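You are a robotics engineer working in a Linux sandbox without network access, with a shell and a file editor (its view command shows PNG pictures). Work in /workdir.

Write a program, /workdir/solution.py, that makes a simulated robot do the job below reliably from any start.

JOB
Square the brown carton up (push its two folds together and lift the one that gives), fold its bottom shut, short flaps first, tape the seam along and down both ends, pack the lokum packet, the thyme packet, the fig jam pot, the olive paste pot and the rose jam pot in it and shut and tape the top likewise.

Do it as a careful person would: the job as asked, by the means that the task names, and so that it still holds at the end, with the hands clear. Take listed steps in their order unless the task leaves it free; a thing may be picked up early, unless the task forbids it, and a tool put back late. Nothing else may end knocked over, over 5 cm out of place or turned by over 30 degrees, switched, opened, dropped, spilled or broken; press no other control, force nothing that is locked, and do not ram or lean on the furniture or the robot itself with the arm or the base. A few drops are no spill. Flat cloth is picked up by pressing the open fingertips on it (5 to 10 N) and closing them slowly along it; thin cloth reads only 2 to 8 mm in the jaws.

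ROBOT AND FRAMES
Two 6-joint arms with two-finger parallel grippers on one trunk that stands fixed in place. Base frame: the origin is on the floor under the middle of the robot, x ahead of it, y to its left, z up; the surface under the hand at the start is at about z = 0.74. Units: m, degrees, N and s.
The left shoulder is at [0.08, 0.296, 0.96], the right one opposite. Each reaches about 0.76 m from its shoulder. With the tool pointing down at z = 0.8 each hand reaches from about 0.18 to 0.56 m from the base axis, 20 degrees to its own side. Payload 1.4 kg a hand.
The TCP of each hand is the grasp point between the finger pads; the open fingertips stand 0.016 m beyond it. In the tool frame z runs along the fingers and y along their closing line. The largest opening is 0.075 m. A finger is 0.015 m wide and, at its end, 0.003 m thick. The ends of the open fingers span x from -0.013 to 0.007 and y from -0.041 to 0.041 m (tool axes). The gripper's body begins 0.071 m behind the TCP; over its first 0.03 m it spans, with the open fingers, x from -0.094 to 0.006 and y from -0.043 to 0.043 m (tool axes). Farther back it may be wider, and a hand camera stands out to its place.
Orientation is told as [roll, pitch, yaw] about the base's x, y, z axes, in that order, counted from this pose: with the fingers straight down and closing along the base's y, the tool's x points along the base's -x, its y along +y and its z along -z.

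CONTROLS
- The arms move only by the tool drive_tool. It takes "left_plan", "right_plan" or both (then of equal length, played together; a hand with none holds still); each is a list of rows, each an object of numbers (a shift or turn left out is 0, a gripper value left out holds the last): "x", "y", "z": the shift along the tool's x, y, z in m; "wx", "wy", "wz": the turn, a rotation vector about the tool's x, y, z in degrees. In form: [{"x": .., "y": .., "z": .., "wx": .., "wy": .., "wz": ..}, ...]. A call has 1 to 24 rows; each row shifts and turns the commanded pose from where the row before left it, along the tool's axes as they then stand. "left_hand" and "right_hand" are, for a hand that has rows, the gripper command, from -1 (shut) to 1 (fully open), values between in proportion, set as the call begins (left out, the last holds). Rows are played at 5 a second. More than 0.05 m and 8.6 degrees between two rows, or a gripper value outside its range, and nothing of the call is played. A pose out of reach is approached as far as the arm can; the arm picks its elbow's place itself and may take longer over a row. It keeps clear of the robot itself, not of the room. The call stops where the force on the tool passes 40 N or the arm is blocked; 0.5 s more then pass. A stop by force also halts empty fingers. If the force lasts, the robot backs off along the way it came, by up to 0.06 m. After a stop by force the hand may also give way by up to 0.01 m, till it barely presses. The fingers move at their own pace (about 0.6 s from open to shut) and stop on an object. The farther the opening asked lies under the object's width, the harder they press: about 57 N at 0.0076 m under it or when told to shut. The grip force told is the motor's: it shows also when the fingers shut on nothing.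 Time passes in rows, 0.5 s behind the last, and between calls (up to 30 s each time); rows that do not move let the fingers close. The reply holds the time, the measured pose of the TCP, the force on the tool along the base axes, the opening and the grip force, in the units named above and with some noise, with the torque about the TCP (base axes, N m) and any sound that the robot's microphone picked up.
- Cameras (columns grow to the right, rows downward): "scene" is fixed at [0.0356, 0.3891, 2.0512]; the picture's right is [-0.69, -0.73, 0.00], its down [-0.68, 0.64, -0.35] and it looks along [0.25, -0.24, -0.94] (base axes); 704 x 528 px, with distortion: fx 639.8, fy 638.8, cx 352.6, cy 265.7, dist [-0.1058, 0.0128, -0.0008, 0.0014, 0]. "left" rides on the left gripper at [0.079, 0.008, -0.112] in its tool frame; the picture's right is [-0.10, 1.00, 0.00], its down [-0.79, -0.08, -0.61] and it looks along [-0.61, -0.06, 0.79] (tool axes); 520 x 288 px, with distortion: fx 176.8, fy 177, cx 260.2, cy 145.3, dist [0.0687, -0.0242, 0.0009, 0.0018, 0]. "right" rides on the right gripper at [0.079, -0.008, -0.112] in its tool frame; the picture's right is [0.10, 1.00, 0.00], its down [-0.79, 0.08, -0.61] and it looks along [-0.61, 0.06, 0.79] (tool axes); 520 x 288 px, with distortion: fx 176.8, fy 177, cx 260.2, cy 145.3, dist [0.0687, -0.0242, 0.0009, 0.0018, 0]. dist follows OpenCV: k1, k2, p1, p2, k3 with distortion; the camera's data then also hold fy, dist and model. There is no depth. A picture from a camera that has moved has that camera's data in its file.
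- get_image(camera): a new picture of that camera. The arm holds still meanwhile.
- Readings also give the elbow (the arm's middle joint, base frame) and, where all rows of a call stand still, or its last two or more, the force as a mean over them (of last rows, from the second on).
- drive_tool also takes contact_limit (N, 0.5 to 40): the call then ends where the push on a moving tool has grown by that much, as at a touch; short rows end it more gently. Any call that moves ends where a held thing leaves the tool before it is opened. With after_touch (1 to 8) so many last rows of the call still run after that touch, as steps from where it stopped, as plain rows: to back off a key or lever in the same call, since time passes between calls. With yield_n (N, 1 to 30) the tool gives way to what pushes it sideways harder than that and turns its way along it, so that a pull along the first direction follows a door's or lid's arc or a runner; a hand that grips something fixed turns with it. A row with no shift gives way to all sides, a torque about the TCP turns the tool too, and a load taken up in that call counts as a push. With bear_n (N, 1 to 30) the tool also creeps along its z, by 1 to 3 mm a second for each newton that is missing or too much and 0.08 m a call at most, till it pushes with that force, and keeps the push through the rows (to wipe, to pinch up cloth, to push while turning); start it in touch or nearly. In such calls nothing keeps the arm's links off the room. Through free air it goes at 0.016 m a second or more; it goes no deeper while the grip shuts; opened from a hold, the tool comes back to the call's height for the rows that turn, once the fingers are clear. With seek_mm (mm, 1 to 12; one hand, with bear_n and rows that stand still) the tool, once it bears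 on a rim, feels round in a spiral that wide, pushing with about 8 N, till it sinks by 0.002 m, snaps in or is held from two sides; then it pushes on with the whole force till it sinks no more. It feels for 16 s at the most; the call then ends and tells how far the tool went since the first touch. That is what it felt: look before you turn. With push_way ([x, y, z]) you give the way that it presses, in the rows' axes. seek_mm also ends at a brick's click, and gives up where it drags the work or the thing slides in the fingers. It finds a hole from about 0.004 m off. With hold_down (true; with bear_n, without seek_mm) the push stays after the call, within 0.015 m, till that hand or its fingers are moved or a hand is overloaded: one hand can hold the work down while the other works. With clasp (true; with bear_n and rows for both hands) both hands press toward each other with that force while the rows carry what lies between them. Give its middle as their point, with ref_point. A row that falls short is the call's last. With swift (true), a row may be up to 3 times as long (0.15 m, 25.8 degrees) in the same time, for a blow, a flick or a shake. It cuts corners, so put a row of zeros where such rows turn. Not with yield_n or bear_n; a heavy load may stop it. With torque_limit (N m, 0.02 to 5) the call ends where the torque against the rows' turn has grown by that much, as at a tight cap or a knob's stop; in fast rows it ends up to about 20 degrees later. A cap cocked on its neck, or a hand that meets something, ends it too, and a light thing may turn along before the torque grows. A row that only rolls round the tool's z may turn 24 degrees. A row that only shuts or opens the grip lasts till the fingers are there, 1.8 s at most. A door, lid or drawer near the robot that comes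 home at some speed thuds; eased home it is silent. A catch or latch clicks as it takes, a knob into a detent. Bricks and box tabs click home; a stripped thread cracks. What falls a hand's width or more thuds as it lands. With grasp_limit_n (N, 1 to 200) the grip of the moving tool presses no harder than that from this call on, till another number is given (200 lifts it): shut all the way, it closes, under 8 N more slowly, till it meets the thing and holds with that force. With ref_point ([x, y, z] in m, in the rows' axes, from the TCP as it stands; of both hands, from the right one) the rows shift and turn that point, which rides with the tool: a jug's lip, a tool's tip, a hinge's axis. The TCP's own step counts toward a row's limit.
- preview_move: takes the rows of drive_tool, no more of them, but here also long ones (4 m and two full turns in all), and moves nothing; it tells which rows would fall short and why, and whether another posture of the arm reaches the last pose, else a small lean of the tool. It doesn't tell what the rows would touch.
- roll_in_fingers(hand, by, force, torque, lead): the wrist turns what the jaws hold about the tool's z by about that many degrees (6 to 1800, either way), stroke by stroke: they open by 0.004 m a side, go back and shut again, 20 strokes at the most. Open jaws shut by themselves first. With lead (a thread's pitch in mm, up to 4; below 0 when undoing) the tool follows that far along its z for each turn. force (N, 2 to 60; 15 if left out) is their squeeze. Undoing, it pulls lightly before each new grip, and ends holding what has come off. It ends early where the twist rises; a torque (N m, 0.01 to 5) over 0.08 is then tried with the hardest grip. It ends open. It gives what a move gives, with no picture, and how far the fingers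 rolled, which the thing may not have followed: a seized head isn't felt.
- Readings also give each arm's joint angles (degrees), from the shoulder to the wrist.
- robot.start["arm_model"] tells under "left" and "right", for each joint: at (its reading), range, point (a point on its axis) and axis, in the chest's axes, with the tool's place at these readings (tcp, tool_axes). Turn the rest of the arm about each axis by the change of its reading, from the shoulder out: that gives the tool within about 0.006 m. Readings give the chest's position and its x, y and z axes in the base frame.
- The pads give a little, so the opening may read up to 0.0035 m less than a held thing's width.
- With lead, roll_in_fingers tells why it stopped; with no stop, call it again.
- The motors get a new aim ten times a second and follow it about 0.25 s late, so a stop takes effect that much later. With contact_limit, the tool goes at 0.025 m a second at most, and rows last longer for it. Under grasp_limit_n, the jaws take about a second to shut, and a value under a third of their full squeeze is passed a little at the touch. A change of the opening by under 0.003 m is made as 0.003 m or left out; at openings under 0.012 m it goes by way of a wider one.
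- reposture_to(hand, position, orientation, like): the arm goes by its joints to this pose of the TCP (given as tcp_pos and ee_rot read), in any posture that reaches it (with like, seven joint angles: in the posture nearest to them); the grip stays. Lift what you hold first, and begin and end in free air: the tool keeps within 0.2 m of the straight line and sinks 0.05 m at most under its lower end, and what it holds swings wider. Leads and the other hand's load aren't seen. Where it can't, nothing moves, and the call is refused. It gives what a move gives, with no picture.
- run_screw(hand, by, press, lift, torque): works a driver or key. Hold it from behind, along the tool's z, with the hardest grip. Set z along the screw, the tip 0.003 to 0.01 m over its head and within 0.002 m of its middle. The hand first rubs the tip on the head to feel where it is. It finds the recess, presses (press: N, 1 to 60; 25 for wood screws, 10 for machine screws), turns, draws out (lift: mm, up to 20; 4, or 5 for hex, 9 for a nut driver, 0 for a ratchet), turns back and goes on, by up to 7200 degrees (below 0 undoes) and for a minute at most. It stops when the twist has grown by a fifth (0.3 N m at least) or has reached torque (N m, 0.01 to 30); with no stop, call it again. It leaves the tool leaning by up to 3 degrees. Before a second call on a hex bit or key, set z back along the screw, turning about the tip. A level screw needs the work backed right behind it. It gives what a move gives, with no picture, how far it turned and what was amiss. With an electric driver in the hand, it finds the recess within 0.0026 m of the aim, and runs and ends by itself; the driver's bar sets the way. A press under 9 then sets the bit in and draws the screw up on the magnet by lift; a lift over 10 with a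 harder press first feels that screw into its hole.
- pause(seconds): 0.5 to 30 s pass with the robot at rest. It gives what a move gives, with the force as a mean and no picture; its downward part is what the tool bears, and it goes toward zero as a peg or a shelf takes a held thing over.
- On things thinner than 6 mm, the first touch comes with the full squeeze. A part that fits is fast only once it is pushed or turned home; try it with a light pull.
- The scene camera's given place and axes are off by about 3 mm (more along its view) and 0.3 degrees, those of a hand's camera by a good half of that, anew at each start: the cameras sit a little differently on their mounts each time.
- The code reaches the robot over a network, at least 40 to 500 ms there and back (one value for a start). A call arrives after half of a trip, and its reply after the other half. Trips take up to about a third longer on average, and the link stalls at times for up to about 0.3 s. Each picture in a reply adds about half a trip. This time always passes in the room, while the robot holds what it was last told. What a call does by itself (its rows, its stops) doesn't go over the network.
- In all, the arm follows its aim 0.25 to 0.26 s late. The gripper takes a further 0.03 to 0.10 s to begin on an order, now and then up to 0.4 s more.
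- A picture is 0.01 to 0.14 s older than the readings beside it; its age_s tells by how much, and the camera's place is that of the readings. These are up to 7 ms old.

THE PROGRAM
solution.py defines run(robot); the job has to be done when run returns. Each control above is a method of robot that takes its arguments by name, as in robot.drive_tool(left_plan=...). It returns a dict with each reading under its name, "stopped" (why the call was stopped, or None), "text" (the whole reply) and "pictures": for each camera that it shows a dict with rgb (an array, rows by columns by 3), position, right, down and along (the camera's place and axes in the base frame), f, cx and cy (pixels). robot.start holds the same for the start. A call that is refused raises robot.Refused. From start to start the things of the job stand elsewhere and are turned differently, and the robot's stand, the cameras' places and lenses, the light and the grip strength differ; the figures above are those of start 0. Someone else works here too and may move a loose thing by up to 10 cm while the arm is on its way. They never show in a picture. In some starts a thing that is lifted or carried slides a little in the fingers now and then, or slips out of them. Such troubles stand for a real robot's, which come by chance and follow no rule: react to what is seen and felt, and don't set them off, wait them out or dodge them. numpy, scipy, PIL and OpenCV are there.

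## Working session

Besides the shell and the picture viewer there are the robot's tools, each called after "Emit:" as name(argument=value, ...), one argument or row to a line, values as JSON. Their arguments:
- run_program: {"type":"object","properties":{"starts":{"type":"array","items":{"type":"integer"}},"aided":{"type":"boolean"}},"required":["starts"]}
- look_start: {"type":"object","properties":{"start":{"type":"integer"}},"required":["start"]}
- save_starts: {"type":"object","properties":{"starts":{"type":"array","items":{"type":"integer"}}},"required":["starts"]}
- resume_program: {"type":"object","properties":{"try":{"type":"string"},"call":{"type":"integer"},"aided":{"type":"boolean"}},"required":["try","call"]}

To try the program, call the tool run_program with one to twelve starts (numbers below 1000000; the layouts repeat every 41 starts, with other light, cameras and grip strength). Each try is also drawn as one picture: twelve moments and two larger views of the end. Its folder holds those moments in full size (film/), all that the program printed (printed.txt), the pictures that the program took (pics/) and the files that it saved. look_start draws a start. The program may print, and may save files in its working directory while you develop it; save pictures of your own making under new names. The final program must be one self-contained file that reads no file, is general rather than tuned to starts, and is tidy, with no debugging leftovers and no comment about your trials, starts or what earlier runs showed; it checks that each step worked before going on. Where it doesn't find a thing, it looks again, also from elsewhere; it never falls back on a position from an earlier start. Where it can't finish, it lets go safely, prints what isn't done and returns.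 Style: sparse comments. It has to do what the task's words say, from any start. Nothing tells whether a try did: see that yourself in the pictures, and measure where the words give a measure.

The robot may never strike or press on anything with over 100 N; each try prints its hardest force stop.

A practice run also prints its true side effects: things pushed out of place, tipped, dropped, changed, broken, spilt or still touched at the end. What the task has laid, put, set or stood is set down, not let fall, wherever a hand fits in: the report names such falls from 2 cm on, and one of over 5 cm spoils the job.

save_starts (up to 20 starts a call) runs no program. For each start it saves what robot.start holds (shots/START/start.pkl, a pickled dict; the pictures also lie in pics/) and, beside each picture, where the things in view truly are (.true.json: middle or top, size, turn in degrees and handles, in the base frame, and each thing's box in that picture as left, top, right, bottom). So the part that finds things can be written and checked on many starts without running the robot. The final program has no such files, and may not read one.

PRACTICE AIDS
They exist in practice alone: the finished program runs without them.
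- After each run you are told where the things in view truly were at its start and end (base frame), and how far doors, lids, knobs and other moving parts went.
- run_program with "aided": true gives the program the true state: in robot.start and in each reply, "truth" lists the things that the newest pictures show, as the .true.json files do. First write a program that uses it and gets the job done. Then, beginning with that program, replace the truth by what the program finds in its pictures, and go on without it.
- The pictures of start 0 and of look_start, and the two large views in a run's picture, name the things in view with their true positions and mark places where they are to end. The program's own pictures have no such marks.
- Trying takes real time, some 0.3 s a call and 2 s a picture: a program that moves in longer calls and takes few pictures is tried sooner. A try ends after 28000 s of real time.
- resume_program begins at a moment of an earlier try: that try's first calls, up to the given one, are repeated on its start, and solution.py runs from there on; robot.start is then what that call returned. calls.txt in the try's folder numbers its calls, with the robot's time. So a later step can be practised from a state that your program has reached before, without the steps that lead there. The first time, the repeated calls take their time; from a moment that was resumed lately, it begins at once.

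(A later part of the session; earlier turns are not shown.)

```bash
cd /workdir; ls; wc -l *.py
```

```text
__pycache__
base.py
cal
carton.py
core.py
dev.py
dry.py
eyes.py
fitflat.py
harness.py
job.py
kin.py
lab.py
layouts.pkl
old
pics
plan.py
poseerr.pkl
pv.py
room.py
runs
shots
sight.py
solution.py
start0
steps.py
t
t.py
truecam.py
v
work.py
   140 base.py
    31 carton.py
   376 core.py
    41 dev.py
    31 dry.py
   133 eyes.py
    63 fitflat.py
    60 harness.py
   481 job.py
    26 kin.py
   121 lab.py
    97 plan.py
    20 pv.py
    88 room.py
   282 sight.py
    23 solution.py
     1 steps.py
    27 t.py
    25 truecam.py
   148 work.py
  2214 total
```

```bash
cd /workdir; cat core.py
```

```text
import numpy as np
import cv2
from scipy import ndimage as ndi
from scipy.optimize import least_squares
from scipy.spatial.transform import Rotation

X, Y, Z = np.eye(3)
TABLE = 0.74
SIDE = {'left': 1, 'right': -1}


class Trouble(Exception):
    pass


def V(*a):
    return np.array(a, float)


def unit(v):
    return np.asarray(v, float) / np.linalg.norm(v)


def sind(a):
    return np.sin(np.radians(a))


def cosd(a):
    return np.cos(np.radians(a))


def wrap(a, period=360):
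    return (a + period / 2) % period - period / 2


def heading(v):
    return np.degrees(np.arctan2(v[1], v[0]))


def turn(v):
    return cv2.Rodrigues(np.radians(np.asarray(v, float)))[0]


def turn_of(R):
    return Rotation.from_matrix(R).as_rotvec(degrees=True)


def rx(a):
    c, s = cosd(a), sind(a)
    return np.array([[1, 0, 0], [0, c, -s], [0, s, c]])


def ry(a):
    c, s = cosd(a), sind(a)
    return np.array([[c, 0, s], [0, 1, 0], [-s, 0, c]])


def rz(a):
    c, s = cosd(a), sind(a)
    return np.array([[c, -s, 0], [s, c, 0], [0, 0, 1]])


def axes(z, x=None, y=None):
    z = unit(z)
    if y is None:
        y = np.cross(z, x)
    y = unit(y - z * np.dot(y, z))
    return np.column_stack([np.cross(y, z), y, z])


class Pose:
    def __init__(self, p=(0, 0, 0), R=np.eye(3)):
        self.p, self.R = np.array(p, float), np.array(R, float)

    def __matmul__(self, other):
        if isinstance(other, Pose):
            return Pose(self.p + self.R @ other.p, self.R @ other.R)
        return np.asarray(other, float) @ self.R.T + self.p

    def __add__(self, shift):
        return Pose(self.p + shift, self.R)

    def __sub__(self, shift):
        return Pose(self.p - shift, self.R)

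    @property
    def yaw(self):
        return heading(self.R[:, 0])

    def inv(self):
        return Pose(-self.R.T @ self.p, self.R.T)

    def toward(self, other, t):
        return Pose(self.p + t * (other.p - self.p), self.R @ turn(t * turn_of(self.R.T @ other.R)))

    def gap(self, other):
        return np.linalg.norm(self.p - other.p), np.linalg.norm(turn_of(self.R.T @ other.R))


# ---------------------------------------------------------------- arms

DOWN = np.diag([-1.0, 1.0, -1.0])
TIP = V(-0.003, 0, 0.016)
WRIST_TO_TCP = V(0.044, 0, 0.1664)
UPPER, FORE = 0.264, V(0.245, 0, 0.06)
LOW, HIGH = V(-148, -88, 2, -88, 2, -118), V(173, 118, 175, 88, 178, 118)
STIFFNESS = V(80, 80, 80, 10, 10, 10)
FRICTION = V(0.35, 0.6, 0.45, 0.42, 0.5, 0.42)
WEIGHTS = V(14.4, 9.6, 4.6, 3.9, 7.8)
FLEX, PLAY, LAG = V(0, 0.045, 0.01, 0.27, 0.25, 0.27), V(0, 0, 0, 0.17, 0.13, 0.1), V(0.15, 0.05, 0, 0, 0.05, 0.04)
# Joint offsets, the base's tilt and shift, and the camera's turn and shift on its mount.
ARM_SPREAD = V(0.7, 1, 1, 4, 2, 2, 0.5, 0.5, 0.012, 0.008, 0.008, 0.17, 0.17, 0.17, 0.002, 0.002, 0.002)


def leaning(azimuth, lean):
    """The tool pointing down and, by the lean, toward the azimuth, with the camera underneath."""
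    return rz(azimuth) @ ry(-lean) @ DOWN


def tip_at(p, R, tip=TIP):
    return Pose(p - R @ tip, R)


def chain(hand, q):
    """The tool's pose, and each joint's point and axis."""
    s = SIDE[hand]
    A = rz(-s * q[0])
    base = V(0.06, 0.3 * s, 0.96)
    shoulder = base + 0.02 * A[:, 0]
    elbow = shoulder + A @ ry(q[1]) @ V(0, 0, UPPER)
    knuckle = elbow + A @ ry(q[1] + q[2] - 90) @ FORE
    B = A @ ry(q[1] + q[2] + q[3] - 180)
    wrist = knuckle - 0.074 * B[:, 2]
    R = B @ rx(s * (q[4] - 90)) @ rz(s * q[5]) @ DOWN
    points = np.array([base, shoulder, elbow, knuckle, wrist, wrist])
    spins = np.array([-s * Z, A[:, 1], A[:, 1], A[:, 1], s * B[:, 0], -s * R[:, 2]])
    return Pose(wrist + R @ WRIST_TO_TCP, R), points, spins


def forward(hand, q):
    return chain(hand, q)[0]


def solve(hand, pose):
    """The joint angles for a pose, and the degrees left to the nearest limit."""
    s = SIDE[hand]
    w = pose.p - pose.R @ WRIST_TO_TCP - V(0.06, 0.3 * s, 0.96)
    swing = heading(w)
    M = rz(-swing) @ pose.R @ DOWN
    pitch = np.degrees(np.arctan2(M[0, 2], M[2, 2]))
    lean = -np.degrees(np.arcsin(np.clip(M[1, 2], -1, 1)))
    roll = np.degrees(np.arctan2(M[1, 0], M[1, 1]))
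    r = np.hypot(w[0], w[1]) - 0.02 + 0.074 * sind(pitch)
    h = w[2] + 0.074 * cosd(pitch)
    d, fore = np.hypot(r, h), np.linalg.norm(FORE)

    def corner(a, b, c):
        return np.degrees(np.arccos(np.clip((a * a + b * b - c * c) / (2 * a * b), -1, 1)))

    elbow = 180 - corner(UPPER, fore, d) + heading(FORE[[0, 2]])
    shoulder = np.degrees(np.arctan2(r, h)) - corner(UPPER, d, fore)
    q = V(-s * swing, shoulder, elbow, wrap(pitch + 180 - shoulder - elbow), 90 + s * lean, s * roll)
    return q, min((q - LOW).min(), (HIGH - q).min(), (0.509 - d) * 500)


def torques(hand, q, force, at=TIP):
    pose, points, spins = chain(hand, q)
    return np.cross(spins, pose @ at - points) @ force


def own_weight(hand, q):
    pose, points, spins = chain(hand, q)
    centres = np.vstack([(points[1:4] + points[2:5]) / 2, points[4], pose @ V(-0.04, 0, -0.09)])
    levers = centres[:, None] - points
    return WEIGHTS @ (np.tri(5, 6, 1) * (spins[:, 1] * levers[..., 0] - spins[:, 0] * levers[..., 1]))


class Aim:
    """A true pose of the tool, with the force that its point `at` is to exert."""

    def __init__(self, pose, force=(0, 0, 0), at=TIP):
        self.pose, self.force, self.at = pose, np.array(force, float), at


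class Arm:
    def __init__(self, hand):
        self.hand = hand
        self.errors = np.zeros(len(ARM_SPREAD))
        self.foot = V(0.06, 0.3 * SIDE[hand], 0.96)
        self.base = Pose()
        self.q = self.load = None
        self.lag = np.zeros(6)
        self.aim = Aim(Pose())

    def calibrate(self, errors):
        self.errors = errors
        self.base = Pose(self.foot + errors[8:11], turn([*errors[6:8], 0])) @ Pose(-self.foot)

    def read(self, reply):
        rot = Rotation.from_euler('xyz', reply[self.hand + '_ee_rot'], degrees=True).as_matrix()
        self.said = Pose(reply[self.hand + '_tcp_pos'], rot @ DOWN)
        q = np.delete(np.array(reply[self.hand + '_joint angles'], float), 2)
        if self.q is not None:
            self.lag = np.clip(self.lag + q - self.q, -LAG, LAG)
        self.q = q
        self.width = reply[self.hand + '_gripper_width']
        self.felt = np.array(reply[self.hand + '_ft_force'])

    def solve(self, pose):
        return solve(self.hand, self.base.inv() @ pose)[0]

    def forward(self, q):
        return self.base @ forward(self.hand, q)

    def effort(self, q, aim):
        """The joints' torques for the aim's force and for what the hand holds."""
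        torque = torques(self.hand, q, aim.force, aim.at)
        return torque + torques(self.hand, q, self.load[0] * Z, self.load[1]) if self.load else torque

    def give(self, q, effort):
        """How far the links stand off the motors under load."""
        torque = own_weight(self.hand, q) - effort
        return FLEX * torque + PLAY * np.tanh(torque / 0.1)

    @property
    def joints(self):
        return self.q + self.errors[:6] - self.lag + self.give(self.q, self.effort(self.q, self.aim))

    @property
    def pose(self):
        return self.forward(self.joints)

    @property
    def tip(self):
        return self.pose @ TIP

    def rebase(self):
        """Takes the present pose as the aim."""
        self.aim = Aim(Pose())
        self.aim = Aim(self.pose)
        self.wanted = self.q.copy()

    def restart(self):
        self.rebase()
        self.sent = self.said
        self.drag, self.trim = np.zeros((2, 6))

    def lack(self):
        """The force that the hand still lacks to be at its aim."""
        pose, points, spins = chain(self.hand, self.joints)
        J = np.cross(spins, pose @ self.aim.at - points)
        miss = self.aim.pose @ self.aim.at - self.pose @ self.aim.at
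        return np.linalg.solve(J.T @ (J / STIFFNESS[:, None]) + 3e-4 * np.eye(3), miss)

    def command(self, aim, wanted, drag):
        """The motors' pose for an aim: offsets, friction and give are allowed for."""
        true = self.solve(aim.pose)
        effort = self.effort(true, aim)
        q = true - self.errors[:6] - self.give(true, effort)
        drag = np.clip(drag + 2 * (q - wanted), -FRICTION, FRICTION)
        motors = np.clip(q + drag + self.trim + np.degrees(effort / STIFFNESS), LOW + 0.5, HIGH - 0.5)
        motors[2] = max(motors[2], 31)
        return forward(self.hand, motors), q, drag

    def room(self, pose):
        """Degrees left to the nearest limit."""
        q, room = solve(self.hand, self.base.inv() @ pose)
        q = q - self.errors[:6]
        return min(room + 3, (q - LOW).min(), (HIGH - q).min(), (q[2] - 31) / 2)


def row(a, b):
    step = a.inv() @ b
    return dict(zip(('x', 'y', 'z', 'wx', 'wy', 'wz'), map(float, np.r_[step.p, turn_of(step.R)])))


class Rig:
    def __init__(self, robot):
        self.robot = robot
        self.arms = {hand: Arm(hand) for hand in SIDE}
        self.left, self.right = self.arms['left'], self.arms['right']
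        self.take(robot.start)
        for arm in self.arms.values():
            arm.restart()

    def take(self, reply):
        self.reply = reply
        for arm in self.arms.values():
            arm.read(reply)

    def between(self, hand, a, b, t, joints):
        if joints:
            arm = self.arms[hand]
            pose = arm.forward((1 - t) * arm.solve(a.pose) + t * arm.solve(b.pose))
        else:
            pose = a.pose.toward(b.pose, t)
        return Aim(pose, a.force + t * (b.force - a.force), b.at if b.force.any() else a.at)

    def move(self, left=None, right=None, speed=0.15, spin=35, joints=False, wait=0, grip=None, **options):
        """Takes the hands through their aims, both in step. False if the robot stopped short."""
        ways = {hand: [a if isinstance(a, Aim) else Aim(a) for a in (way if isinstance(way, list) else [way])]
                for hand, way in (('left', left), ('right', right)) if way is not None}
        state = {hand: (self.arms[hand].aim, self.arms[hand].sent, self.arms[hand].wanted, self.arms[hand].drag)
                 for hand in ways}
        steps = []
        for k in range(len(next(iter(ways.values())))):
            count = 1
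            for hand, way in ways.items():
                shift, angle = state[hand][0].pose.gap(way[k].pose)
                push = np.linalg.norm(state[hand][0].force - way[k].force)
                count = max(count, int(np.ceil(max(5 * shift / speed, 5 * angle / spin, push / 3) - 1e-6)))
            for _ in range(12):
                now, part = state, []
                for i in range(1, count + 1):
                    new = {}
                    for hand, way in ways.items():
                        aim = self.between(hand, state[hand][0], way[k], i / count, joints)
                        new[hand] = (aim,) + self.arms[hand].command(aim, *now[hand][2:])
                    part.append(({hand: row(now[hand][1], new[hand][1]) for hand in ways}, new))
                    worst = max(max(now[hand][1].gap(new[hand][1]) / V(0.048, 8.4)) for hand in ways)
                    now = new
                    if worst > 1:
                        break
                else:
                    break
                count = int(count * 1.3) + 1
            else:
                raise Trouble('the arm has no way there')
            steps += part
            state = now
        steps += [({hand: {'x': 0.0} for hand in ways}, state)] * wait
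        size = int(np.ceil(len(steps) / np.ceil(len(steps) / 24)))
        for first in range(0, len(steps), size):
            part = steps[first:first + size]
            call = {hand + '_plan': [rows[hand] for rows, _ in part] for hand in ways}
            call.update({hand + '_hand': float(value) for hand, value in (grip or {}).items()})
            self.take(self.robot.drive_tool(**call, **options))
            if self.reply['stopped']:
                for hand in ways:
                    self.arms[hand].restart()
                return False
            if 'out of reach' in self.reply['text']:
                for hand in ways:
                    self.anchor(hand)
                return False
            for hand in ways:
                arm = self.arms[hand]
                arm.aim, arm.sent, arm.wanted, arm.drag = part[-1][1][hand]
        return True

    def anchor(self, hand):
        """Makes the motors' aim known again."""
        arm = self.arms[hand]
        pose = arm.said
        rot = Rotation.from_matrix(pose.R @ DOWN).as_euler('xyz', degrees=True)
        self.take(self.robot.reposture_to(hand=hand, position=pose.p.tolist(), orientation=rot.tolist(),
                                          like=np.insert(arm.q, 2, 0).tolist()))
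        arm.restart()
        arm.sent = pose

    def jaws(self, hand, width, force=None):
        options = {} if force is None else {'grasp_limit_n': force}
        self.move(**{hand: self.arms[hand].aim}, wait=3 if force is None else 6,
                  grip={hand: np.clip(width / 0.0375 - 1, -1, 1)}, **options)
        return self.arms[hand].width

    def settle(self, *hands):
        """In free air: takes out what is left of the joints' error."""
        for hand in hands:
            arm = self.arms[hand]
            error = arm.wanted - arm.q
            far = np.abs(error) > 0.15
            same = np.sign(error) == np.sign(arm.drag)
            arm.trim = np.clip(arm.trim + np.where(far & same, error, 0.5 * error * far), -1.5, 1.5)
            arm.drag = np.where(far, np.sign(error) * FRICTION, arm.drag)
        self.move(**{hand: self.arms[hand].aim for hand in hands}, wait=1)
```

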